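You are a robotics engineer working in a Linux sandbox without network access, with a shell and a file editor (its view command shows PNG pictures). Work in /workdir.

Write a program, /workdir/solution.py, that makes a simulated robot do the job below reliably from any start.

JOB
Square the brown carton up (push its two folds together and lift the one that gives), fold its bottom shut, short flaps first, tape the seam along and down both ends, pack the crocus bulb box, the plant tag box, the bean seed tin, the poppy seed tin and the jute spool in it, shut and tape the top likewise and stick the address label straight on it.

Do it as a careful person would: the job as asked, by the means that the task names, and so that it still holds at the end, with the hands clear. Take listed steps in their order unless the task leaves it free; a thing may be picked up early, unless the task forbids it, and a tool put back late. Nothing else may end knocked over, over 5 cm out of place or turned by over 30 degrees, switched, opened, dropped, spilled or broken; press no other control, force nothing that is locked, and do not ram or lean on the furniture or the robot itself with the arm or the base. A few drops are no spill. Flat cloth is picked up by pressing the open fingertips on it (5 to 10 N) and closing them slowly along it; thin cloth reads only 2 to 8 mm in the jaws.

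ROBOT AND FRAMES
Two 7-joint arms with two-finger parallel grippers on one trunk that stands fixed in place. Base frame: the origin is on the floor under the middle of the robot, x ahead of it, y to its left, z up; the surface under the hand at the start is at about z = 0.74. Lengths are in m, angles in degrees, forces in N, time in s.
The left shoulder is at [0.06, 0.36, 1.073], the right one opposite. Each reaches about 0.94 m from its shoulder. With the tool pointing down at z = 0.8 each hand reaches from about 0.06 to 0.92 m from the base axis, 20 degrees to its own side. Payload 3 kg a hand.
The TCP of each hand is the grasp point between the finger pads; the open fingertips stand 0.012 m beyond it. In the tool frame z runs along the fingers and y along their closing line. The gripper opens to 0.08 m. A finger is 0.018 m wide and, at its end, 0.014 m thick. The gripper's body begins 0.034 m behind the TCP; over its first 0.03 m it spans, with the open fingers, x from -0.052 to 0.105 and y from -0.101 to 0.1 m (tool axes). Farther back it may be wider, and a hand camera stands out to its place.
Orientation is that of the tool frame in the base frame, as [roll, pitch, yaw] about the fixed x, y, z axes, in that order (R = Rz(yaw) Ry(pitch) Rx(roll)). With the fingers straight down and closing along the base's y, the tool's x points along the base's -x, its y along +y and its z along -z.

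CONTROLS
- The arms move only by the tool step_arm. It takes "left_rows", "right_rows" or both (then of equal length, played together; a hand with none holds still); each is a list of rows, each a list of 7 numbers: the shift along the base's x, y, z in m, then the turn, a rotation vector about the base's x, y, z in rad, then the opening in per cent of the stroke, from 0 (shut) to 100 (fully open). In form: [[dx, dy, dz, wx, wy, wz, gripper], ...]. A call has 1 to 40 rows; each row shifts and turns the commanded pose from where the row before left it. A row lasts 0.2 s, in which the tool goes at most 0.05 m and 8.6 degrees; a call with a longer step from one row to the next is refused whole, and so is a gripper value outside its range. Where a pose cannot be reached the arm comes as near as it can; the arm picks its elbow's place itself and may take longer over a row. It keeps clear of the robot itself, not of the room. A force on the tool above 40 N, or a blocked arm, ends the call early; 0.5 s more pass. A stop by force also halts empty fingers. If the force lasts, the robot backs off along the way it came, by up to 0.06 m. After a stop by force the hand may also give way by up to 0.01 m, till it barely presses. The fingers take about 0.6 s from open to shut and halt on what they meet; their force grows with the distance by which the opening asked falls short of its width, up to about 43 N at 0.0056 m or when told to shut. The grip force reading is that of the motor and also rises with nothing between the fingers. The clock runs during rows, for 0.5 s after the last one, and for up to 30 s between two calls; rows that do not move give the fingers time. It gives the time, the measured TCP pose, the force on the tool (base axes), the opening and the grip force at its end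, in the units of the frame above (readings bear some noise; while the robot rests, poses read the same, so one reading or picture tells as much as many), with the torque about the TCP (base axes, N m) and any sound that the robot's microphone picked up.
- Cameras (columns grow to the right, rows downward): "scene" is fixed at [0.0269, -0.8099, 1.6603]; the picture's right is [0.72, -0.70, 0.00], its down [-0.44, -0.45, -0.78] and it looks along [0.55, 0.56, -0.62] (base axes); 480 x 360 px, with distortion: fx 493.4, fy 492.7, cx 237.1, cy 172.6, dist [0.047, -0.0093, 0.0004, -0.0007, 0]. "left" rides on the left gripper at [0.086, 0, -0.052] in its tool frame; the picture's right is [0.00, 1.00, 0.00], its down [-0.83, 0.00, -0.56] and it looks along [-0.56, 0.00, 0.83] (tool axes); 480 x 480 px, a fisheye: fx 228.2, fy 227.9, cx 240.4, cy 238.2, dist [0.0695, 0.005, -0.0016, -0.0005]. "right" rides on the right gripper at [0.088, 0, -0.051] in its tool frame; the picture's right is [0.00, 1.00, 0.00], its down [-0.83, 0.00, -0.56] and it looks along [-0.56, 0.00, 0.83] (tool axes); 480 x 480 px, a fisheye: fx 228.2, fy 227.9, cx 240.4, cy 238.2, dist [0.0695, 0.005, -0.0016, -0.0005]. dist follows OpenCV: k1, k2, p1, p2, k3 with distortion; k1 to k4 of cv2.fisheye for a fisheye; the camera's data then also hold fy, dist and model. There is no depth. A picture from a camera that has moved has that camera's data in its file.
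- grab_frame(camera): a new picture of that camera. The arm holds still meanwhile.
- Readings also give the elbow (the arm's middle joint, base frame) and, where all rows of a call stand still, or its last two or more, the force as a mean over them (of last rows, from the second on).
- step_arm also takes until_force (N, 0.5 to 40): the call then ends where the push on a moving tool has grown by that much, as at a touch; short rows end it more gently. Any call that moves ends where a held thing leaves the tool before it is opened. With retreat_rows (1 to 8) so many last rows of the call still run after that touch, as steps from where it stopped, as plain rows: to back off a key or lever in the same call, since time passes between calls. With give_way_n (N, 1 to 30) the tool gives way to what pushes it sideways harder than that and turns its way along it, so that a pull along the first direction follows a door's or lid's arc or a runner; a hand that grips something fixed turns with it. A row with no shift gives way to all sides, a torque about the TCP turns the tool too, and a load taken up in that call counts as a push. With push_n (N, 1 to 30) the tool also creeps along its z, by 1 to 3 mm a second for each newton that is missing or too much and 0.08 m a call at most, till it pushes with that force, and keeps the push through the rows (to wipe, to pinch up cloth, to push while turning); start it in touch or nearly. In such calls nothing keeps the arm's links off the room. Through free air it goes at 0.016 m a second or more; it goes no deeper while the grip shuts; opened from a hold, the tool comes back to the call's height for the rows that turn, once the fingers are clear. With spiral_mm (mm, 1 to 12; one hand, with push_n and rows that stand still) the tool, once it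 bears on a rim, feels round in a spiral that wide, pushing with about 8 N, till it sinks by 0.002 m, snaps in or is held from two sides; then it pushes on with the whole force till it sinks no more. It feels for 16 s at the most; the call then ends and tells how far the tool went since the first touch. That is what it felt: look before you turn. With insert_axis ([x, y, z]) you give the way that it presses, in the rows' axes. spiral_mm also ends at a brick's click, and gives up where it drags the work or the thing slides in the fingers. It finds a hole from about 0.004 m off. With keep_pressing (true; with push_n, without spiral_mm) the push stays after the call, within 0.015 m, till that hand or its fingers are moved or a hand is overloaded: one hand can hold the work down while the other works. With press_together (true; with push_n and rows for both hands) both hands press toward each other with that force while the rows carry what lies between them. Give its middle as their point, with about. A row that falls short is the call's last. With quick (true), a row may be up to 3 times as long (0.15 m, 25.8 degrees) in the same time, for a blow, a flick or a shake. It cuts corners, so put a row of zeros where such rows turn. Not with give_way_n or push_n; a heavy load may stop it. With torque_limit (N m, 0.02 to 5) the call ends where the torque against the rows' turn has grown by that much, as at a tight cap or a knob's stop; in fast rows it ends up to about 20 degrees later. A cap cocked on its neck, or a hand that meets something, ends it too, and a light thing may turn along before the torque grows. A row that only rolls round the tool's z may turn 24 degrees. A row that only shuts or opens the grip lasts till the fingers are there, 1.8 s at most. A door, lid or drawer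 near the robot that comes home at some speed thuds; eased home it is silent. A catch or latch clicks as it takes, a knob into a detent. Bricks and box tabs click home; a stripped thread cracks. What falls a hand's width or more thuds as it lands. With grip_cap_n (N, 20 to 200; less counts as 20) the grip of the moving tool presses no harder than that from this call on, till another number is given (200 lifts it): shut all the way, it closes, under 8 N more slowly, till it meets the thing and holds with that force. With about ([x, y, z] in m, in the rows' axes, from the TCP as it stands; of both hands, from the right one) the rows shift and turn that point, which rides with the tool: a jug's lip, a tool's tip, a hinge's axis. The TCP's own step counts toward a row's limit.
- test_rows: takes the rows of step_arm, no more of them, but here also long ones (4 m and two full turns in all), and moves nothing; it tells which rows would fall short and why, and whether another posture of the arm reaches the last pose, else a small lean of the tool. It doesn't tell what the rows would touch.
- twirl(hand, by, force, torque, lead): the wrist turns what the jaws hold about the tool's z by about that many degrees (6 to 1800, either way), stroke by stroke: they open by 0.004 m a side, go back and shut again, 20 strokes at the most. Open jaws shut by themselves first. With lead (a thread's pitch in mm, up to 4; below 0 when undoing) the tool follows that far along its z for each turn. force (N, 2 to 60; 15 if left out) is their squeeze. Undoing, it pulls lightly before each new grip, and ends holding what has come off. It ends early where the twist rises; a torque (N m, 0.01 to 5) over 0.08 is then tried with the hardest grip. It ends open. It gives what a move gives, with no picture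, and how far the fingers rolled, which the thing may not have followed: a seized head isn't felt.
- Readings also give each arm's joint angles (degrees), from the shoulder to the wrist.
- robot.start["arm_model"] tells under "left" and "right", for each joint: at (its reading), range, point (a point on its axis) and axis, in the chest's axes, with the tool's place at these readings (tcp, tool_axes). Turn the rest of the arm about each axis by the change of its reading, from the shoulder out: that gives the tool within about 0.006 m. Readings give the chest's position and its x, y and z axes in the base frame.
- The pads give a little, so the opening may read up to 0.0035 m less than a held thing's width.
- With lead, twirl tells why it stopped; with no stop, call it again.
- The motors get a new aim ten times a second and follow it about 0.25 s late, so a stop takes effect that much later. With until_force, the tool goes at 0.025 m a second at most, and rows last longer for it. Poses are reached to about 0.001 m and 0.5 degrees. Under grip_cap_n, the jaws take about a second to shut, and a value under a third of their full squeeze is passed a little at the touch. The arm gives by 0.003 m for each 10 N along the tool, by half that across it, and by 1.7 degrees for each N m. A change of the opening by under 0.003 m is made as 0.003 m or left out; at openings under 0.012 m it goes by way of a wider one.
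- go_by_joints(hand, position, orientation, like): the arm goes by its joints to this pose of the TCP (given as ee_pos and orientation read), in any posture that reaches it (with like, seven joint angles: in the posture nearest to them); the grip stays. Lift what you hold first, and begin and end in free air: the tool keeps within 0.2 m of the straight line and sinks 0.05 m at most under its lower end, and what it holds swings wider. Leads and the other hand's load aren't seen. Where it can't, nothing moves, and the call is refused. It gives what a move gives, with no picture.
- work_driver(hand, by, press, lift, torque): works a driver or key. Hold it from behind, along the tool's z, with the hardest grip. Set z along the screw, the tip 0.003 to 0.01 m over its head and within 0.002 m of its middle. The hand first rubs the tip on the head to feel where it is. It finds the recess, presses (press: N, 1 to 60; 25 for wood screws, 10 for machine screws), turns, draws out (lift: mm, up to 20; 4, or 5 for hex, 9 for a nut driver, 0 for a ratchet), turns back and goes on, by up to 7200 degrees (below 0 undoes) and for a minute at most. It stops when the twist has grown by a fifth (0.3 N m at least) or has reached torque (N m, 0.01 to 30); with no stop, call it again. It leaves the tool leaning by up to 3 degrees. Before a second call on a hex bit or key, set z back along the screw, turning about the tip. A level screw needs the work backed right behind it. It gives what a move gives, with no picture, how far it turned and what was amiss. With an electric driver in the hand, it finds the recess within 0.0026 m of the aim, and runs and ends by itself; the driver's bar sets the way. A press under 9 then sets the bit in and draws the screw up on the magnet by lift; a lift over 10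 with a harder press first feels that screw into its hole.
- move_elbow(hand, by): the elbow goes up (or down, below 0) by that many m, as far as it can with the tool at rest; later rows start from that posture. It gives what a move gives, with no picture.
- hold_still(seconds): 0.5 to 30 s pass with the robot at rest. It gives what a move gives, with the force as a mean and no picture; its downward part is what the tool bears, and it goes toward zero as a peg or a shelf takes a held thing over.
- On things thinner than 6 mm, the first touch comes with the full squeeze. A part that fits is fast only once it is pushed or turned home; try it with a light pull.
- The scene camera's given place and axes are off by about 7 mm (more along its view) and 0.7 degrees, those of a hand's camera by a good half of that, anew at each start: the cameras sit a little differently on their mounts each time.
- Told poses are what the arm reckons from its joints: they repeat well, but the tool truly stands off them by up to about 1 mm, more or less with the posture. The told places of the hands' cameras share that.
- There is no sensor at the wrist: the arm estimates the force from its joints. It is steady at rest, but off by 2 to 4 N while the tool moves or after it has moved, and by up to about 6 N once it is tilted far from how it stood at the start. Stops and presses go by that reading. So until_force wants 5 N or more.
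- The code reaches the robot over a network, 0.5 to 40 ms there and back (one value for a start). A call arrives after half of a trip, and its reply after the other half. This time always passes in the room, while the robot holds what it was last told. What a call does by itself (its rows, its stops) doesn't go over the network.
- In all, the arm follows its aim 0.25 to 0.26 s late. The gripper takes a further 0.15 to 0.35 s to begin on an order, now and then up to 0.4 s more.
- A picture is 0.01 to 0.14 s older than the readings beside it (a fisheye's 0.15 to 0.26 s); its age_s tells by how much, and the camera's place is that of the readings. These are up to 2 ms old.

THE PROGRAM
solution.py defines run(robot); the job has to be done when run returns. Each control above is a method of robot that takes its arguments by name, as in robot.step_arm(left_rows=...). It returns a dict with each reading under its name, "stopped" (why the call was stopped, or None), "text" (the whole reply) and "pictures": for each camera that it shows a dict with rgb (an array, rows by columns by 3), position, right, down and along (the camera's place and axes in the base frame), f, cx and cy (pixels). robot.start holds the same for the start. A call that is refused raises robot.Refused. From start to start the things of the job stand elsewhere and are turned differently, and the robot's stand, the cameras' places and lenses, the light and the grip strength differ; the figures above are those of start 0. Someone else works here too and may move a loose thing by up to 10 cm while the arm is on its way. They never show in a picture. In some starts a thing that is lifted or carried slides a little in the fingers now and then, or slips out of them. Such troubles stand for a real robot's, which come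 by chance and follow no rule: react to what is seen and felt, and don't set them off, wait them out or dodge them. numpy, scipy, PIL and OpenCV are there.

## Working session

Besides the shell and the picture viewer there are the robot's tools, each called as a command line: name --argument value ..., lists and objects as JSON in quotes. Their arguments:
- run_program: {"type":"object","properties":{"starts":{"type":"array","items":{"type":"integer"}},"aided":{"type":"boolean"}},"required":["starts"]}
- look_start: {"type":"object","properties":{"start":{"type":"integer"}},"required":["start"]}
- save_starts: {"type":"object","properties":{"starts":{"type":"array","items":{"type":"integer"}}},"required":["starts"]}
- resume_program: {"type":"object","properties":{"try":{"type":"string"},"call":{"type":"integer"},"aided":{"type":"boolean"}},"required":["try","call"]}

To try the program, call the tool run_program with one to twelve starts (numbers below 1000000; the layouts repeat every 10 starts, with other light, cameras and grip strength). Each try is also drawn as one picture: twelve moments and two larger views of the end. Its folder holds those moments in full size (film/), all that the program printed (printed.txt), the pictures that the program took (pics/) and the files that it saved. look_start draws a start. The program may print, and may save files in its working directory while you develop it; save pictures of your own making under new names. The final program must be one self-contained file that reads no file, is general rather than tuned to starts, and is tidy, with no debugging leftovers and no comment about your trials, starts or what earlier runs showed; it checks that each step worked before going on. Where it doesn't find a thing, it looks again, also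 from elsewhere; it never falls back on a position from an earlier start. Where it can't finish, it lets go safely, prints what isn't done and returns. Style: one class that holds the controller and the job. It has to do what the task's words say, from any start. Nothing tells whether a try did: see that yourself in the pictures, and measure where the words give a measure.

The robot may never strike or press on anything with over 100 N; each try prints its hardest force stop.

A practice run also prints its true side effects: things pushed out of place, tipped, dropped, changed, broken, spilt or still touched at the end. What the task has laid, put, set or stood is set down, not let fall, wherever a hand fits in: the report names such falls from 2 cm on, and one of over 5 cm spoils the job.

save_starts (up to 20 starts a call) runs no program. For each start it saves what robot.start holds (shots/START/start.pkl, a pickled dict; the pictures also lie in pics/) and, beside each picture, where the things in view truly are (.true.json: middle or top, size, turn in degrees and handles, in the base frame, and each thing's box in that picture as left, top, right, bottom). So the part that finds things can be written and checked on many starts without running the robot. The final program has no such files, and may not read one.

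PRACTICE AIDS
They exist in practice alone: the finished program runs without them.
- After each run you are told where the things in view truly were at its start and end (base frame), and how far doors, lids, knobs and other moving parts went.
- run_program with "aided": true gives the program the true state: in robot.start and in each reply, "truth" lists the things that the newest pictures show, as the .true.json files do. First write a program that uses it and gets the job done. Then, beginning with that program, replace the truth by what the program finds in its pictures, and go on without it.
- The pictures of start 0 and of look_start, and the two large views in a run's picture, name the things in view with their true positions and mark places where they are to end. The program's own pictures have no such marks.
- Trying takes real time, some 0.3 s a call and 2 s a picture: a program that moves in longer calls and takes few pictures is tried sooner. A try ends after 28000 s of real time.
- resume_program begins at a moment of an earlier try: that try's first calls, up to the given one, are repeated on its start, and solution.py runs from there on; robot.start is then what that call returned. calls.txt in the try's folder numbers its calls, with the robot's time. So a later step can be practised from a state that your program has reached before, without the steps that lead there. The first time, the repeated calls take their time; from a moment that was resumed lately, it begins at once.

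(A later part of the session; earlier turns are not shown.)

```bash
cd /workdir; wc -l src/*.py dev/*.py
```

```text
   273 src/a_head.py
   240 src/b_vision.py
   162 src/c_motion.py
    47 src/d_see.py
   697 src/e_job.py
   164 dev/aid.py
    86 dev/base.py
     4 dev/conf.py
     7 dev/data.py
    41 dev/e1.py
    12 dev/ed.py
    19 dev/exp.py
    16 dev/k1.py
    46 dev/kin.py
    24 dev/lay.py
    42 dev/lib.py
    12 dev/mk.py
     9 dev/off.py
    34 dev/plan.py
    11 dev/seen.py
    33 dev/t1.py
    36 dev/t2.py
    27 dev/t3.py
    65 dev/vis.py
  2107 total
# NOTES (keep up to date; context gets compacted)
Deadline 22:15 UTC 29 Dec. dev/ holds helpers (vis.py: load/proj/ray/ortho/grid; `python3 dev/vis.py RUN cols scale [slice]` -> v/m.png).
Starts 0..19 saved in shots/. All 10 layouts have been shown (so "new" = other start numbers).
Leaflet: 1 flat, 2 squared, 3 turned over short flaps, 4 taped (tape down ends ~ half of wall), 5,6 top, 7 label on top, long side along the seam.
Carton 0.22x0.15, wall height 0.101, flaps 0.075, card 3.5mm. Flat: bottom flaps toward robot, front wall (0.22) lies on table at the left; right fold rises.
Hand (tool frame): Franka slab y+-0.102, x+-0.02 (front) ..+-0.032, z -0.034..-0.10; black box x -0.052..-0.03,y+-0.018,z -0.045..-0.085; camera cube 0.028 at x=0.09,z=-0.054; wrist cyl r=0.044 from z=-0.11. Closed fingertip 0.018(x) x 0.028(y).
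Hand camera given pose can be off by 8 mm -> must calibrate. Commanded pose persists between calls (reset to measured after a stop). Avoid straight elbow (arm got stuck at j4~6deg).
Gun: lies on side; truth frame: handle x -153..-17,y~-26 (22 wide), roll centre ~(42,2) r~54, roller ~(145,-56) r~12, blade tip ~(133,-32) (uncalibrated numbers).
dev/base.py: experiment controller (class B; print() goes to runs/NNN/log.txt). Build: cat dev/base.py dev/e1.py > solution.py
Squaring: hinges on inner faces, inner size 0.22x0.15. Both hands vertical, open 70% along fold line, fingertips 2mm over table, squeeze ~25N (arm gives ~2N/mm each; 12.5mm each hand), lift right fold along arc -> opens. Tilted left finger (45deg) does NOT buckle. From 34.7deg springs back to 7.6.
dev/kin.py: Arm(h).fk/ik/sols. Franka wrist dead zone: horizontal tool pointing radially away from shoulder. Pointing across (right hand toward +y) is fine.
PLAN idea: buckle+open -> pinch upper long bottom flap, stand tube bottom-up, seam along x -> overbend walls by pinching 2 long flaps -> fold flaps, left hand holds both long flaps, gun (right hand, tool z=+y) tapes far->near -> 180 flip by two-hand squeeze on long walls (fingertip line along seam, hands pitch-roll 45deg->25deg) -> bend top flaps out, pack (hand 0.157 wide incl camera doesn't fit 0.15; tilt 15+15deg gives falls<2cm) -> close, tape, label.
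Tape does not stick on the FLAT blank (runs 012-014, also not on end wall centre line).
NO time creep seen (run 018; run 017 was propped by finger). Wall springback lying: max 34.7->7.6, 79.6->25.5, 109->46.8. Forces 1-3 N after buckle. Opening to 79 w left tilt 26 works (015), to 109 by lifting left side (016, end state call 38).
```

```bash
cd /workdir; cat src/a_head.py
```

```text
"""Square up, tape, pack and label a carton with two arms.

Lengths are in metres and angles in degrees. A pose is (position, rotation, opening in per cent);
a stop is a dict from hand to pose. The carton's seam points away from the robot while it is
worked on, so its short flaps are called near and far, and its long flaps left and right.
"""
import itertools
import re
from types import SimpleNamespace

import cv2
import numpy as np
from scipy.ndimage import binary_erosion, binary_fill_holes
from scipy.optimize import least_squares
from scipy.spatial.transform import Rotation

LEFT, RIGHT = "left", "right"
SIDE = {LEFT: 1, RIGHT: -1}
AHEAD, ACROSS, UP = np.eye(3)
DOWN = np.diag([-1.0, 1.0, -1.0])

# The robot.
SHOULDER = {LEFT: np.array([0.06, 0.36, 1.073]), RIGHT: np.array([0.06, -0.36, 1.073])}
WRIST_BACK, WRIST_ASIDE, ARM_REACH = 0.207, 0.088, 0.712
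PLAIN_POSTURE = {LEFT: [10, 10, 4, 105, 0, 70, 14], RIGHT: [-12, 10, 2, 105, 0, 70, -10]}
TIP, HALF_FINGER, STROKE = 0.012, 0.009, 0.08
BODY = 0.034                                    # from the grasp point back to the gripper's body
HAND_BOXES = [((-0.021, -0.1, -0.05), (0.021, 0.1, -BODY)),
              ((-0.03, -0.102, -0.10), (0.03, 0.102, -0.055)),
              ((-0.052, -0.018, -0.085), (-0.03, 0.018, -0.045)),
              ((0.074, -0.016, -0.07), (0.106, 0.016, -0.038)),
              ((-0.055, -0.055, -0.26), (0.055, 0.055, -0.11))]

# The things.
TABLE = 0.74
LONG, WIDE, WALL, FLAP, CARD = 0.22, 0.15, 0.101, 0.075, 0.0035
HALF_TUBE = WALL / 2 + FLAP
FLAPS = ("right", "far", "left", "near")
FOLDING_YAW, TAPING_YAW = -39.0, -16.0          # headings at which the arms keep clear of each other
LANE = 0.2                                      # kept free of goods to either side of the carton
LYING, UPRIGHT, ON_END = "lying", "upright", "on end"
GOODS = {"crocus bulb box": (0.070, 0.050, 0.040), "plant tag box": (0.085, 0.036, 0.024),
         "bean seed tin": (0.050, 0.050, 0.032), "poppy seed tin": (0.044, 0.044, 0.028),
         "jute spool": (0.044, 0.044, 0.040)}
LABEL_LONG, LABEL_WIDE, LABEL_HEIGHT = 0.114, 0.076, 0.075
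GUN_GRIP_HEIGHT, ROLLER_RADIUS = 0.031, 0.011
ROLLER = np.array([-0.175, -0.0325, 0.002])     # the gun's roller, in the frame of the hand on it


def sind(angle):
    return np.sin(np.radians(angle))


def cosd(angle):
    return np.cos(np.radians(angle))


def unit(vector):
    return np.asarray(vector, float) / np.linalg.norm(vector)


def wrap(angle, period=360):
    return (angle + period / 2) % period - period / 2


def steps(first, last, size):
    """Even steps of at most that size from first (left out) to last."""
    return np.linspace(first, last, int(np.ceil(abs(last - first) / size + 1e-9)) + 1)[1:]


def about(axis, angle):
    return Rotation.from_rotvec(np.asarray(axis) * np.radians(angle)).as_matrix()


def altered(thing, **changes):
    return SimpleNamespace(**{**vars(thing), **changes})


def axes(thing):
    """The thing's place on the table, its heading, and the direction to the left of that."""
    along = np.array([cosd(thing.yaw), sind(thing.yaw), 0.0])
    return np.array([thing.x, thing.y, TABLE]), along, np.cross(UP, along)


def blend(first, last, share):
    """The first thing, moved and bent that share of the way to the last."""
    keys = [key for key in ("x", "y", "yaw", "shear", *FLAPS) if key in vars(first)]
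    return altered(first, **{key: (1 - share) * getattr(first, key) + share * getattr(last, key)
                             for key in keys})


def pointing(fingers, camera):
    """The rotation of a hand whose fingers point one way and whose camera stands out another."""
    z = unit(fingers)
    x = unit(camera - z * (camera @ z))
    return np.column_stack([x, np.cross(z, x), z])


def leaning(toward, lean, camera):
    """The rotation of a hand that points down and leans toward a level direction."""
    return pointing(-UP * cosd(lean) - toward * sind(lean), camera)


def tips_at(point, turn, opening):
    return point - TIP * turn[:, 2], turn, opening


def tips_on(point, normal, turn, opening):
    """The pose in which an edge of the fingertips touches a face at that point."""
    return tips_at(point + normal * HALF_FINGER * abs(turn[:, 0] @ normal), turn, opening)


def shifted(stop, by=0.0, opening=None):
    return {hand: (place + by, turn, jaw if opening is None else opening)
            for hand, (place, turn, jaw) in stop.items()}


def drawn_back(stop, by):
    return {hand: (place - turn[:, 2] * by, turn, jaw) for hand, (place, turn, jaw) in stop.items()}


def lean_and_spin(hand, turn):
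    """Splits a rotation into a lean from the vertical and a spin within the wrist's range."""
    axis = np.cross(-UP, turn[:, 2])
    lean = axis / max(np.linalg.norm(axis), 1e-9) * np.arccos(np.clip(-turn[2, 2], -1, 1))
    rest = Rotation.from_rotvec(-lean).as_matrix() @ turn @ DOWN
    middle = -50 * SIDE[hand]
    return lean, middle + wrap(np.degrees(np.arctan2(rest[1, 0], rest[0, 0])) - middle)


def wrist(hand, place, turn):
    back = place - WRIST_BACK * turn[:, 2]
    inward = SHOULDER[hand] - back
    return back + WRIST_ASIDE * unit(inward - turn[:, 2] * (inward @ turn[:, 2]))


def in_reach(hand, place, turn):
    return (np.linalg.norm(wrist(hand, place, turn) - SHOULDER[hand]) < ARM_REACH
            and -60 <= lean_and_spin(hand, turn)[1] * -SIDE[hand] <= 200)


def block(middle, *edges):
    """The corners of a block with these three edges."""
    return middle + np.array(list(itertools.product((-0.5, 0.5), repeat=3))) @ np.array(edges)


def drum(middle, axis, radius):
    """Points on the rims of a cylinder; the axis is as long as the cylinder."""
    first = unit(np.cross(axis, axis[[1, 2, 0]] * (1, 2, 3) + 1e-3))
    angles = np.arange(0, 360, 20)[:, None]
    rim = radius * (first * cosd(angles) + np.cross(unit(axis), first) * sind(angles))
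    return middle + np.vstack([rim + axis / 2, rim - axis / 2])


def filled(low, high, spacing=0.012):
    """A grid of points that fills a box."""
    lines = [np.linspace(a, b, int((b - a) / spacing) + 2) for a, b in zip(low, high)]
    return np.stack(np.meshgrid(*lines), -1).reshape(-1, 3)


def hinges(carton):
    """For each flap, in the tube's own frame: the middle of its wall, its outward normal, and
    the way along the wall."""
    slant = np.array([cosd(carton.shear), sind(carton.shear), 0.0])
    walls = {"left": (slant * WIDE / 2, ACROSS, AHEAD * LONG),
             "far": (AHEAD * LONG / 2, np.cross(slant, UP), slant * WIDE)}
    walls["right"], walls["near"] = ((-middle, -out, way) for middle, out, way in walls.values())
    return {name: (middle + out * CARD / 2, out, way) for name, (middle, out, way) in walls.items()}


def hinge_height(name):
    return WALL / 2 - (CARD if name in ("near", "far") else 0.0)


def flap_axes(out, angle, up=UP):
    """The way along a flap from its hinge, and its outer normal; 0 is upright and 90 is shut."""
    return up * cosd(angle) - out * sind(angle), out * cosd(angle) + up * sind(angle)


def carton_middle(carton):
    """The middle of the walls of an upright carton."""
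    return axes(carton)[0] + UP * ((WALL + CARD) / 2 if carton.taped else HALF_TUBE)


def carton_top(carton):
    return carton_middle(carton) + UP * (WALL + CARD) / 2


def flap_hinge(carton, name):
    """The middle of an upper flap's hinge on an upright carton, and its wall's outward normal."""
    middle, out, _ = hinges(carton)[name]
    turn = about(UP, carton.yaw)
    return carton_middle(carton) + turn @ middle + UP * hinge_height(name), turn @ out


def carton_parts(carton):
    """The corners of the twelve panels."""
    panels = []
    for name, (middle, out, way) in hinges(carton).items():
        panels.append(block(middle, way, UP * WALL, out * CARD))
        for up, angle in ((UP, getattr(carton, name)), (-UP, 90 * carton.taped)):
            along, normal = flap_axes(out, angle, up)
            panels.append(block(middle + up * hinge_height(name) + along * FLAP / 2,
                                way, along * FLAP, normal * CARD))
    tipped = {UPRIGHT: np.eye(3), LYING: about(AHEAD, 90), ON_END: about(ACROSS, -90)}
    panels = np.array(panels) @ (about(UP, carton.yaw) @ tipped[carton.stance]).T
    return list(panels + axes(carton)[0] - UP * panels[::3 if carton.stance != UPRIGHT else 1, :, 2].min())


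def good_parts(good):
    foot, along, left = axes(good)
    edges = np.array([along, left, UP]) * np.array(good.size)[:, None]
    middle = foot + edges[2] / 2
    if good.axis is None:
        return [block(middle, *edges)]
    return [drum(middle, edges[good.axis], good.size[1] / 2)]


def gun_parts(gun):
    """Handle, tape roll and roller arm of the tape gun, whose place is that of the grip on it."""
    foot, along, left = axes(gun)
    middle = foot + UP * (GUN_GRIP_HEIGHT - 0.002)
    return [block(middle - along * 0.06, along * 0.135, left * 0.022, UP * 0.03),
            drum(middle + along * 0.068 + left * 0.026, UP * 0.052, 0.054),
            block(middle + along * 0.155 - left * 0.015, along * 0.07, left * 0.06, UP * 0.056)]


def feeder_parts(label):
    foot, along, left = axes(label)
    return [block(foot + along * 0.026 + UP * LABEL_HEIGHT / 2, along * 0.118, left * 0.12,
                  UP * LABEL_HEIGHT),
            block(foot + UP * LABEL_HEIGHT, along * LABEL_LONG, left * LABEL_WIDE, UP * 0.001)]


def relief(parts, margin):
    """A function that counts the points lying under the top of a part or within a margin of it."""
    cell, corner = 0.004, np.array([0.2, -1.0])
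    heights = np.full((300, 450), TABLE - 0.0001, np.float32)
    for part in sorted(parts, key=lambda part: part[:, 2].max()):
        outline = np.round((part[:, 1::-1] - corner[::-1]) / cell).astype(np.int32)
        cv2.fillConvexPoly(heights, cv2.convexHull(outline), float(part[:, 2].max() + 0.004))
    size = 2 * round(margin / cell) + 1
    heights = cv2.dilate(heights, cv2.getStructuringElement(cv2.MORPH_ELLIPSE, (size, size)))

    def hits(points):
        index = np.round((points[:, :2] - corner) / cell).astype(int)
        index = np.clip(index, 0, np.array(heights.shape) - 1)
        return int(np.sum(points[:, 2] < heights[index[:, 0], index[:, 1]]))
    return hits


HAND_POINTS = np.vstack([filled(*box) for box in HAND_BOXES])
BOWL = np.vstack([drum(-UP * 0.058 * cosd(angle), UP * 1e-4, 0.058 * sind(angle))[:18:2]
                  for angle in (10, 35, 60, 90)])


def hand_points(pose):
    place, turn, opening = pose
    gap = opening / 200 * STROKE
    finger = np.vstack([filled((-HALF_FINGER, gap, -0.012), (HALF_FINGER, gap + 0.014, TIP), 0.008),
                        filled((-HALF_FINGER, gap, -BODY), (HALF_FINGER, gap + 0.034, -0.016))])
    return place + np.vstack([HAND_POINTS, finger, finger * (1, -1, 1)]) @ turn.T


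def forearm_points(hand, pose):
    """Points under the wrist and the forearm, which bulges to one side."""
    end = wrist(hand, *pose[:2])
    back = unit(SHOULDER[hand] + UP * 0.1 - end)
    aside = unit(np.cross(pose[1][:, 2], back))
    return np.vstack([end + back * far + aside * wide + BOWL
                      for far in (0, 0.05, 0.1, 0.15, 0.2) for wide in (0, 0.035, 0.07)])
```

```bash
cd /workdir; cat src/b_vision.py
```

```text
# What the cameras see. A view is a hand camera's place, turn, lens and colours, the colours being
# scaled so that the table is white. A frame is a view redrawn as by a pinhole aimed at one thing.

HUES = {"card": (52, 21, 0.15), "jute spool": (52, 21, 0.17), "crocus bulb box": (-72, 35, 0.2),
        "plant tag box": (85, 14, 0.22), "bean seed tin": (155, 25, 0.22),
        "poppy seed tin": (-5, 25, 0.22), "orange": (50, 22, 0.45)}     # hue, leeway, least chroma
FOCAL, PRIOR = 240, 5


def ramp(value, low, high):
    return np.clip((value - low) / (high - low), 0, 1)


def likeness(colours, kind):
    """How much each of these colours is like that kind of thing, from 0 to 1."""
    red, green, blue = np.moveaxis(np.log(colours + 0.035), -1, 0)
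    if kind == "gun":
        return np.maximum(likeness(colours, "orange"), likeness(colours, "bean seed tin"))
    if kind == "black":
        return ramp(green, -0.5, -0.8) * ramp(red - blue, 0.1, 0)
    if kind == "white":
        return ramp(green, -0.7, -0.3) * ramp(red - blue, 0.3, 0.15)
    if kind == "floor":
        return ramp(red - blue, -0.06, -0.14)
    hue, leeway, chroma = HUES[kind]
    off = abs(wrap(np.degrees(np.arctan2(green - blue, red - green)) - hue))
    return ramp(off / leeway, 1.3, 0.7) * ramp(np.hypot(red - green, green - blue) / chroma, 0.7, 1.3)


def mounted(view, mount):
    """The view with its camera shifted and turned a little in its own axes."""
    return altered(view, place=view.place + view.turn @ mount[:3],
                   turn=view.turn @ Rotation.from_rotvec(mount[3:]).as_matrix())


def colours_at(view, points):
    """The colours at a grid of points, and where they are seen, clear of the hand's own fingers."""
    local = (points - view.place) @ view.turn
    radius = np.hypot(local[..., 0], local[..., 1]) + 1e-9
    angle = np.arctan2(radius, local[..., 2])
    bent = angle * np.polyval([*view.dist[::-1], 1], angle ** 2) / radius
    across, down = (local[..., axis] * bent * view.focal[axis] for axis in (0, 1))
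    seen = ((np.hypot(across, down) < 245) & (np.maximum(abs(across), -down) < 234) & (down < 125)
            & ((down < 40) | (abs(across) < 62)))
    return cv2.remap(view.colours, np.float32(across + view.centre[0]),
                     np.float32(down + view.centre[1]), cv2.INTER_LINEAR), seen


def share_at(views, points, kind):
    """The mean likeness at a grid of points, over the views that see each."""
    total = count = 0
    for view in views:
        colours, seen = colours_at(view, points)
        total, count = total + likeness(colours, kind) * seen, count + seen
    return total / np.maximum(count, 1)


def patch(middle, first, second, spacing=0.003):
    """A grid of points over the parallelogram with these two sides."""
    a, b = (np.linspace(-0.5, 0.5, int(np.linalg.norm(side) / spacing) + 2) for side in (first, second))
    return middle + a[:, None, None] * first + b[None, :, None] * second


def framed(view, parts, slack, kind):
    """The frame of these parts with some room round them."""
    corners = np.vstack(parts)
    toward = (corners.min(0) + corners.max(0)) / 2 - view.place
    turn = pointing(toward, view.turn[:, 0])
    local = (corners - view.place) @ turn
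    spread = abs(local[:, :2] / np.maximum(local[:, 2:], 0.02)).max() + slack / np.linalg.norm(toward)
    half = int(FOCAL * min(spread, 1.5)) + 12
    rays = patch(turn[:, 2] * FOCAL, 2 * half * turn[:, 1], 2 * half * turn[:, 0], 1.0001)
    colours, seen = colours_at(view, view.place + rays)
    like = np.float32(likeness(colours, kind))
    like = np.maximum(like, binary_erosion(binary_fill_holes(like > 0.5), iterations=2))
    shaded = ramp(colours[..., 2], 0.2, 0.12) * (kind != "black")
    step = half // 70 + 1
    return SimpleNamespace(view=view, turn=turn, half=half, colours=colours, seen=seen, like=like,
                           step=step, votes=(np.maximum(2 * like - 1, shaded - 1) * seen)[::step, ::step])


def pixels(frame, points):
    local = (points - frame.view.place) @ frame.turn
    return FOCAL * local[:, :2] / np.maximum(local[:, 2:], 0.02) + frame.half


def silhouette(frame, parts, step=1):
    mask = np.zeros(frame.like[::step, ::step].shape, np.uint8)
    spots = np.int32(np.round(pixels(frame, np.vstack(parts)) * 16 / step))
    for part in np.split(spots, np.cumsum([len(part) for part in parts])[:-1]):
        cv2.fillConvexPoly(mask, cv2.convexHull(part), 1, shift=4)
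    return mask


def overlap(frames, parts):
    """Pixels of the right colour that the parts cover, less those of the wrong one."""
    return sum(frame.step ** 2 * frame.votes[silhouette(frame, parts, frame.step) > 0].sum()
               for frame in frames)


def outline(frame, parts):
    """Spots along the silhouette, their outward normals, and the two corners that each is between."""
    corners, mask = pixels(frame, np.vstack(parts)), silhouette(frame, parts)
    starts = np.cumsum([0] + [len(part) for part in parts])
    hulls = [first + cv2.convexHull(np.float32(corners[first:last]), returnPoints=False).ravel()
             for first, last in zip(starts, starts[1:])]
    ends = np.vstack([np.column_stack([hull, np.roll(hull, -1)]) for hull in hulls])
    counts = np.int32(np.minimum(np.linalg.norm(corners[ends[:, 1]] - corners[ends[:, 0]], axis=1), 999) / 3 + 0.6)
    shares = np.concatenate([(np.arange(count) + 0.5) / max(count, 1) for count in counts])[:, None]
    ends = np.repeat(ends, counts, 0)
    ways = corners[ends[:, 1]] - corners[ends[:, 0]]
    spots = corners[ends[:, 0]] + shares * ways
    normals = ways[:, ::-1] * (1, -1) / np.linalg.norm(ways, axis=1, keepdims=True)
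    beyond = np.int32(np.round(spots + 1.6 * normals))
    keep = np.all((beyond > 0) & (beyond < len(mask)), 1)
    keep[keep] = mask[beyond[keep, 1], beyond[keep, 0]] == 0
    return spots[keep], normals[keep], ends[keep]


def edges_near(frame, parts, reach):
    """Where the thing's colour ends near the parts' outline: rays in the camera's axes, the corners
    that each should pass between, and the number of spots that were in sight."""
    spots, normals, ends = outline(frame, parts)
    offsets = np.arange(-reach - 4, reach + 5)
    lines = np.float32(spots[:, None] + offsets[:, None] * normals[:, None])
    if not len(lines):
        return np.zeros((0, 3)), ends, 0
    like, colours, seen = (cv2.remap(np.float32(image), lines, None, cv2.INTER_LINEAR)
                           for image in (frame.like, frame.colours, frame.seen))
    falls = cv2.filter2D(like, -1, np.array([[1, 1, 1, 0, -1, -1, -1]]) / 3)[:, 4:-4]
    best = np.argmax(falls - 0.2 * abs(offsets[4:-4]) / reach, 1)
    rows = np.arange(len(best))[:, None]
    around = colours[rows, best[:, None] + np.arange(9)]
    inner, outer = around[:, :2].mean(1, keepdims=True), around[:, -2:].mean(1, keepdims=True)
    inside = np.sum((around - outer) * (inner - outer), 2) / (np.sum((inner - outer) ** 2, 2) + 1e-6)
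    spots = spots + normals * (best - reach - 2.5 + np.clip(inside[:, 2:-2], 0, 1).sum(1))[:, None]
    in_sight = seen.min(1) > 0.99
    found = in_sight & (falls.max(1) > 0.4)
    rays = np.column_stack([spots - frame.half, np.full(len(spots), FOCAL)])[found]
    rays /= np.linalg.norm(rays, axis=1, keepdims=True)
    return rays @ frame.turn.T @ frame.view.turn, ends[found], in_sight.sum()


def misses(view, corners, rays, ends):
    """By how many pixels the rays pass the edges between those corners."""
    local = (corners - view.place) @ view.turn
    normals = np.cross(local[ends[:, 0]], local[ends[:, 1]])
    return FOCAL * np.sum(normals * rays, 1) / np.linalg.norm(normals, axis=1)


def grain(key):
    """The change of a thing's figure that moves its outline by about a pixel."""
    return 0.0015 if key in ("x", "y") else 1.0


def rough_fit(frames, model, guess, keys, strides):
    """Steps the figures with these keys till the model covers the most of the thing's colour."""
    def merit(thing):
        return overlap(frames, model(thing)) - sum(
            8 * abs(getattr(thing, key) - getattr(guess, key)) for key in keys if key in FLAPS)

    best, most = guess, merit(guess)
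    for stride in strides:
        for _ in range(8):
            before = best
            for key, sign in itertools.product(keys, (1, -1)):
                trial = altered(best, **{key: getattr(best, key) + sign * stride * grain(key)})
                if (value := merit(trial)) > most:
                    best, most = trial, value
            if best is before:
                break
    return altered(best, cover=most)


def fine_fit(frames, model, thing, keys):
    """Lays the model's outline on the edges seen. Its match is the share that lies on one."""
    for reach in (8, 4, 3):
        edges = [edges_near(frame, model(thing), reach) for frame in frames]

        def changed(by):
            return altered(thing, **{key: getattr(thing, key) + step * grain(key)
                                     for key, step in zip(keys, by)})

        def errors(by):
            corners = np.vstack(model(changed(by)))
            return np.concatenate([misses(frame.view, corners, rays, ends)
                                   for frame, (rays, ends, _) in zip(frames, edges)] + [0.3 * by])

        fit = least_squares(errors, np.zeros(len(keys)), loss="cauchy", f_scale=reach / 4,
                            diff_step=1e-3, max_nfev=8)
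        thing = changed(fit.x)
    hits = np.sum(abs(fit.fun[:-len(keys)]) < 1.5)
    return altered(thing, match=hits / max(20, sum(count for _, _, count in edges)))


def fitted(views, kind, model, guesses, keys, slack):
    """The best fit of a model to the views, starting from each of these guesses."""
    frames = [framed(view, sum(map(model, guesses), []), slack, kind) for view in views]
    strides = [stride for stride in (24, 12, 6, 3) if stride * grain("x") <= slack]
    rough = sorted((rough_fit(frames, model, guess, keys, strides) for guess in guesses),
                   key=lambda thing: -thing.cover)
    return max((fine_fit(frames, model, thing, keys) for thing in rough[:3]),
               key=lambda thing: thing.match)


def blobs(views, kind, height, size, but=()):
    """Places on the table where that colour shows at that height, away from the parts named."""
    points = patch(np.array([0.77, -0.14, TABLE + height]), AHEAD * 0.6, ACROSS * 1.3, 0.004)
    score = cv2.blur(share_at(views, points, kind), (round(size / 0.004),) * 2)
    for part in but:
        hull = cv2.convexHull(np.int32((part[:, 1::-1] - points[0, 0, 1::-1]) / 0.004))
        cv2.fillConvexPoly(score, hull, 0)
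    while score.max() > 0.35:
        place = points[np.unravel_index(score.argmax(), score.shape)]
        yield SimpleNamespace(x=place[0], y=place[1], yaw=0.0)
        score[np.linalg.norm(points - place, axis=2) < size + 0.01] = 0


def calibration(views, blank):
    """How each camera sits off its told place, from the flat carton's outline in several views."""
    by = np.zeros(15)

    def state(by):
        mounts = dict(zip(SIDE, by[3:].reshape(2, 6) * np.repeat([0.004, 0.007], 3)))
        return mounts, altered(blank, x=blank.x + by[0] / 100, y=blank.y + by[1] / 100, yaw=blank.yaw + by[2])

    for reach in (12, 6, 3):
        mounts, parts = state(by)[0], carton_parts(state(by)[1])
        edges = [edges_near(framed(mounted(view, mounts[view.hand]), parts, 0.02, "card"), parts, reach)
                 for view in views]

        def errors(by):
            mounts, corners = state(by)[0], np.vstack(carton_parts(state(by)[1]))
            return np.concatenate([np.arcsinh(misses(mounted(view, mounts[view.hand]), corners, rays, ends))
                                   for view, (rays, ends, _) in zip(views, edges)] + [PRIOR * by[3:]])

        by = least_squares(errors, by, max_nfev=12).x
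    return state(by)
```

```bash
cd /workdir; cat src/c_motion.py src/d_see.py
```

```text
class Packer:
    """Drives both arms through the job."""

    def __init__(self, robot):
        self.robot = robot
        self.reply = robot.start
        self.aim = {hand: (*self.measured(hand), 100) for hand in SIDE}
        self.mounts = {hand: np.zeros(6) for hand in SIDE}
        self.table_edge = self.place = self.carton = self.gun = self.gun_home = self.label = None
        self.seams, self.labelled = 0, False
        self.loads = {}                             # for a hand that holds a thing, where to put it back
        self.goods = {}
        self.spots = {"near": [], "far": [], "left": [], "right": []}

    # ---------------------------------------------------------------- moving

    def measured(self, hand):
        turn = Rotation.from_euler("xyz", self.reply[hand + "_orientation"], degrees=True)
        return np.array(self.reply[hand + "_ee_pos"]), turn.as_matrix()

    def width(self, hand):
        return self.reply[hand + "_grip_width"]

    def force(self, hand):
        return np.array(self.reply[hand + "_contact_force"])

    def heard(self, sound):
        """How often the microphone picked up that sound during the last call."""
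        return sum(line.count(sound) for line in self.reply["text"].splitlines()
                   if line.startswith("heard"))

    def here(self, *hands):
        return {hand: self.aim[hand] for hand in hands}

    def move(self, *stops, speed=0.04, turning=7.0, **options):
        """Goes straight from stop to stop, at so many metres and degrees a row. Tells whether a
        touch that was asked for ended it early, and raises RuntimeError if anything else did."""
        aim, rows, places = dict(self.aim), [], []
        hands = sorted({hand for stop in stops for hand in stop})
        for index, stop in enumerate(stops):
            goal = {**aim, **stop}
            ways = {hand: np.r_[goal[hand][0] - aim[hand][0],
                                Rotation.from_matrix(goal[hand][1] @ aim[hand][1].T).as_rotvec()]
                    for hand in hands}
            count = max(max(np.linalg.norm(way[:3]) / speed,
                            np.degrees(np.linalg.norm(way[3:])) / turning) for way in ways.values())
            count = max(1, int(np.ceil(count - 1e-6)))
            rows += [{hand: [*map(float, ways[hand] / count), float(goal[hand][2])]
                      for hand in hands}] * count
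            places += [index] * count
            aim = goal
        for first in range(0, len(rows), 40):
            batch = rows[first:first + 40]
            self.reply = self.robot.step_arm(
                **{hand + "_rows": [row[hand] for row in batch] for hand in hands}, **options)
            stopped = self.reply["stopped"]
            if stopped or "out of reach" in self.reply["text"]:
                for hand in hands:
                    self.aim[hand] = (*self.measured(hand), batch[0][hand][6])
                if stopped and "until_force" in options:
                    return True
                short = re.search(r"row (\d+):.*?short by ([\d.]+) m and ([\d.]+)", self.reply["text"])
                if stopped or not short or float(short[2]) > 0.012 or float(short[3]) > 6:
                    raise RuntimeError(f"a move ended early ({stopped or 'out of reach'})")
                rest = stops[places[first + int(short[1]) - 1] + 1:]
                return bool(rest) and self.move(*rest, speed=speed, turning=turning, **options)
        self.aim = aim
        return False

    def grip(self, opening, *hands, **options):
        self.move(shifted(self.here(*hands), opening=opening), **options)

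    def approach(self, stop):
        """Goes slowly to a stop that has to be reached without touching anything."""
        if self.move(stop, speed=0.005, until_force=14):
            raise RuntimeError("a hand met something on its way")

    def take(self, what, narrowest, widest, *hands, force=200):
        """Shuts the fingers, and makes sure that a thing of the right width is between them."""
        self.grip(0, *hands, grip_cap_n=force)
        if not all(narrowest < self.width(hand) < widest for hand in hands):
            raise RuntimeError(f"the {what} is not in the fingers")

    def wait(self, seconds):
        self.reply = self.robot.hold_still(seconds=seconds)

    def unwind(self, hand):
        """Brings an arm whose elbow has swung far out back to its plain posture."""
        joints = self.reply[hand + "_joint angles"]
        if abs(joints[2]) < 50 and abs(joints[4]) < 80:
            return
        self.travel(self.raised(self.here(hand), 0.35))
        place = self.parked(hand)[hand][0] + UP * 0.05
        self.reply = self.robot.go_by_joints(hand=hand, position=place.tolist(),
                                             orientation=[180, 0, 180], like=PLAIN_POSTURE[hand])
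        self.aim[hand] = (place, DOWN, self.aim[hand][2])

    def travel(self, *stops, speed=0.045):
        """Moves through free air, turning each wrist the way round that its range allows."""
        path, aim = [], dict(self.aim)
        for stop in stops:
            ends = {hand: [(pose[0], *lean_and_spin(hand, pose[1])) for pose in (aim[hand], goal)]
                    for hand, goal in stop.items()}
            count = max(max(np.linalg.norm(b[0] - a[0]) / speed,
                            (np.degrees(np.linalg.norm(b[1] - a[1])) + abs(b[2] - a[2])) / 8)
                        for a, b in ends.values())
            for share in steps(0, 1, 1 / max(count, 1)):
                path.append({})
                for hand, (a, b) in ends.items():
                    place, lean, spin = (p + share * (q - p) for p, q in zip(a, b))
                    turn = Rotation.from_rotvec(lean).as_matrix() @ about(UP, spin) @ DOWN
                    path[-1][hand] = (place, turn, stop[hand][2])
            aim.update(stop)
        self.move(*path, path[-1], speed=speed, turning=8.3)
        for hand in path[-1]:
            self.correct_aim(hand)

    def correct_aim(self, hand):
        """Draws the noted aim of a free hand toward where it stands, as the two drift apart."""
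        (place, turn, opening), (true_place, true_turn) = self.aim[hand], self.measured(hand)
        share = np.interp(np.linalg.norm(true_place - place), (0.0015, 0.004), (0.35, 1.0))
        error = Rotation.from_matrix(true_turn @ turn.T).as_rotvec()
        self.aim[hand] = (place + share * (true_place - place),
                          Rotation.from_rotvec(share * error).as_matrix() @ turn, opening)

    def raised(self, stop, height):
        """The stop with each hand lifted to at least that height over the table."""
        return {hand: (place + UP * max(0.0, TABLE + height - place[2]), turn, jaw)
                for hand, (place, turn, jaw) in stop.items()}

    def hop(self, stop, height, speed=0.045):
        """Travels to a stop by way of that height over the table."""
        self.travel(self.raised(self.here(*stop), height), self.raised(stop, height), stop,
                    speed=speed)

    def parked(self, hand, *poses):
        """A stop out of the way of the other hand, also when that one goes to these poses."""
        side = SIDE[hand]
        aside = max([0.34 - 0.12 * side] + [0.36 + side * pose[0][1] for pose in poses])
        return {hand: (np.array([0.64, side * aside, TABLE + 0.32]), DOWN, 100)}

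    def put_down(self, hand, pose):
        """Sets what the hand holds down in that pose, lets go, and rises."""
        laying = {hand: (*pose[:2], 0)}
        self.move(shifted(self.here(hand), UP * 0.03), speed=0.012)
        self.hop(shifted(laying, UP * 0.04), 0.24, speed=0.03)
        self.move(laying, speed=0.005, until_force=14)
        self.grip(min(100, (self.width(hand) + 0.012) / STROKE * 100), hand)
        del self.loads[hand]
        self.move(self.raised(self.here(hand), 0.24), speed=0.025)

    def withdraw(self, hand):
        """After a mishap: puts back what the hand holds, or lets go and backs away."""
        if hand in self.loads:
            self.move(self.here(hand), self.here(hand), self.here(hand))
            if self.width(hand) > 0.012:
                self.put_down(hand, self.loads[hand])
            self.loads.pop(hand, None)
        self.grip(max(self.aim[hand][2], 30), hand)
        self.move(drawn_back(self.here(hand), 0.04), speed=0.012)
        self.move(self.raised(self.here(hand), 0.3), speed=0.025)

    # ---------------------------------------------------------------- looking

    def look(self, *hands):
        return [self.robot.grab_frame(camera=hand)["pictures"][hand] for hand in hands]

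    @staticmethod
    def overlook(thing, height):
        """Both hands over a thing, with their cameras looking at it from either side."""
        middle = np.clip(axes(thing)[0], (0.6, -0.21, TABLE), (0.66, 0.1, TABLE))
        return {hand: (middle + ACROSS * side * 0.12 + UP * height,
                       pointing(-UP, ACROSS * side), 100) for hand, side in SIDE.items()}

    def survey(self):
        middle = SimpleNamespace(x=0.68, y=-0.14, yaw=0.0)
        self.hop({hand: (np.array([0.62, -0.14 + 0.2 * side, TABLE + 0.34]), DOWN, 100)
                  for hand, side in SIDE.items()}, 0.3)
        views = self.look(*SIDE)
        self.travel(self.overlook(middle, 0.34))
        views += self.look(*SIDE)
        self.find_all(views)
        self.choose_place()

    def see_carton(self, guess):
        top = max(part[:, 2].max() for part in carton_parts(guess)) - TABLE
        self.travel(self.raised(self.here(*SIDE), top + 0.04))
        for hand in SIDE:
            self.unwind(hand)
        self.travel(self.overlook(guess, max(0.28, top + 0.13)))
        self.carton = self.find_carton(self.look(*SIDE), guess)

    def see_tape(self):
        _, along, left = axes(self.carton)
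        top = carton_top(self.carton)
        self.hop({LEFT: (top - along * 0.15 + UP * 0.08, pointing(-UP, -along), 100),
                  RIGHT: (top + along * 0.14 - left * 0.03 + UP * 0.09, pointing(-UP, 1.5 * along - left), 100)},
                 top[2] - TABLE + 0.08)
        return self.find_tape(self.look(*SIDE))

    def see_gun(self):
        self.gun = self.find_gun(self.look(RIGHT))

    def see_good(self, name, hand):
        self.goods[name] = self.find_good(self.look(hand), name)

    def see_label(self):
        self.label = self.find_label(self.look(RIGHT))
```

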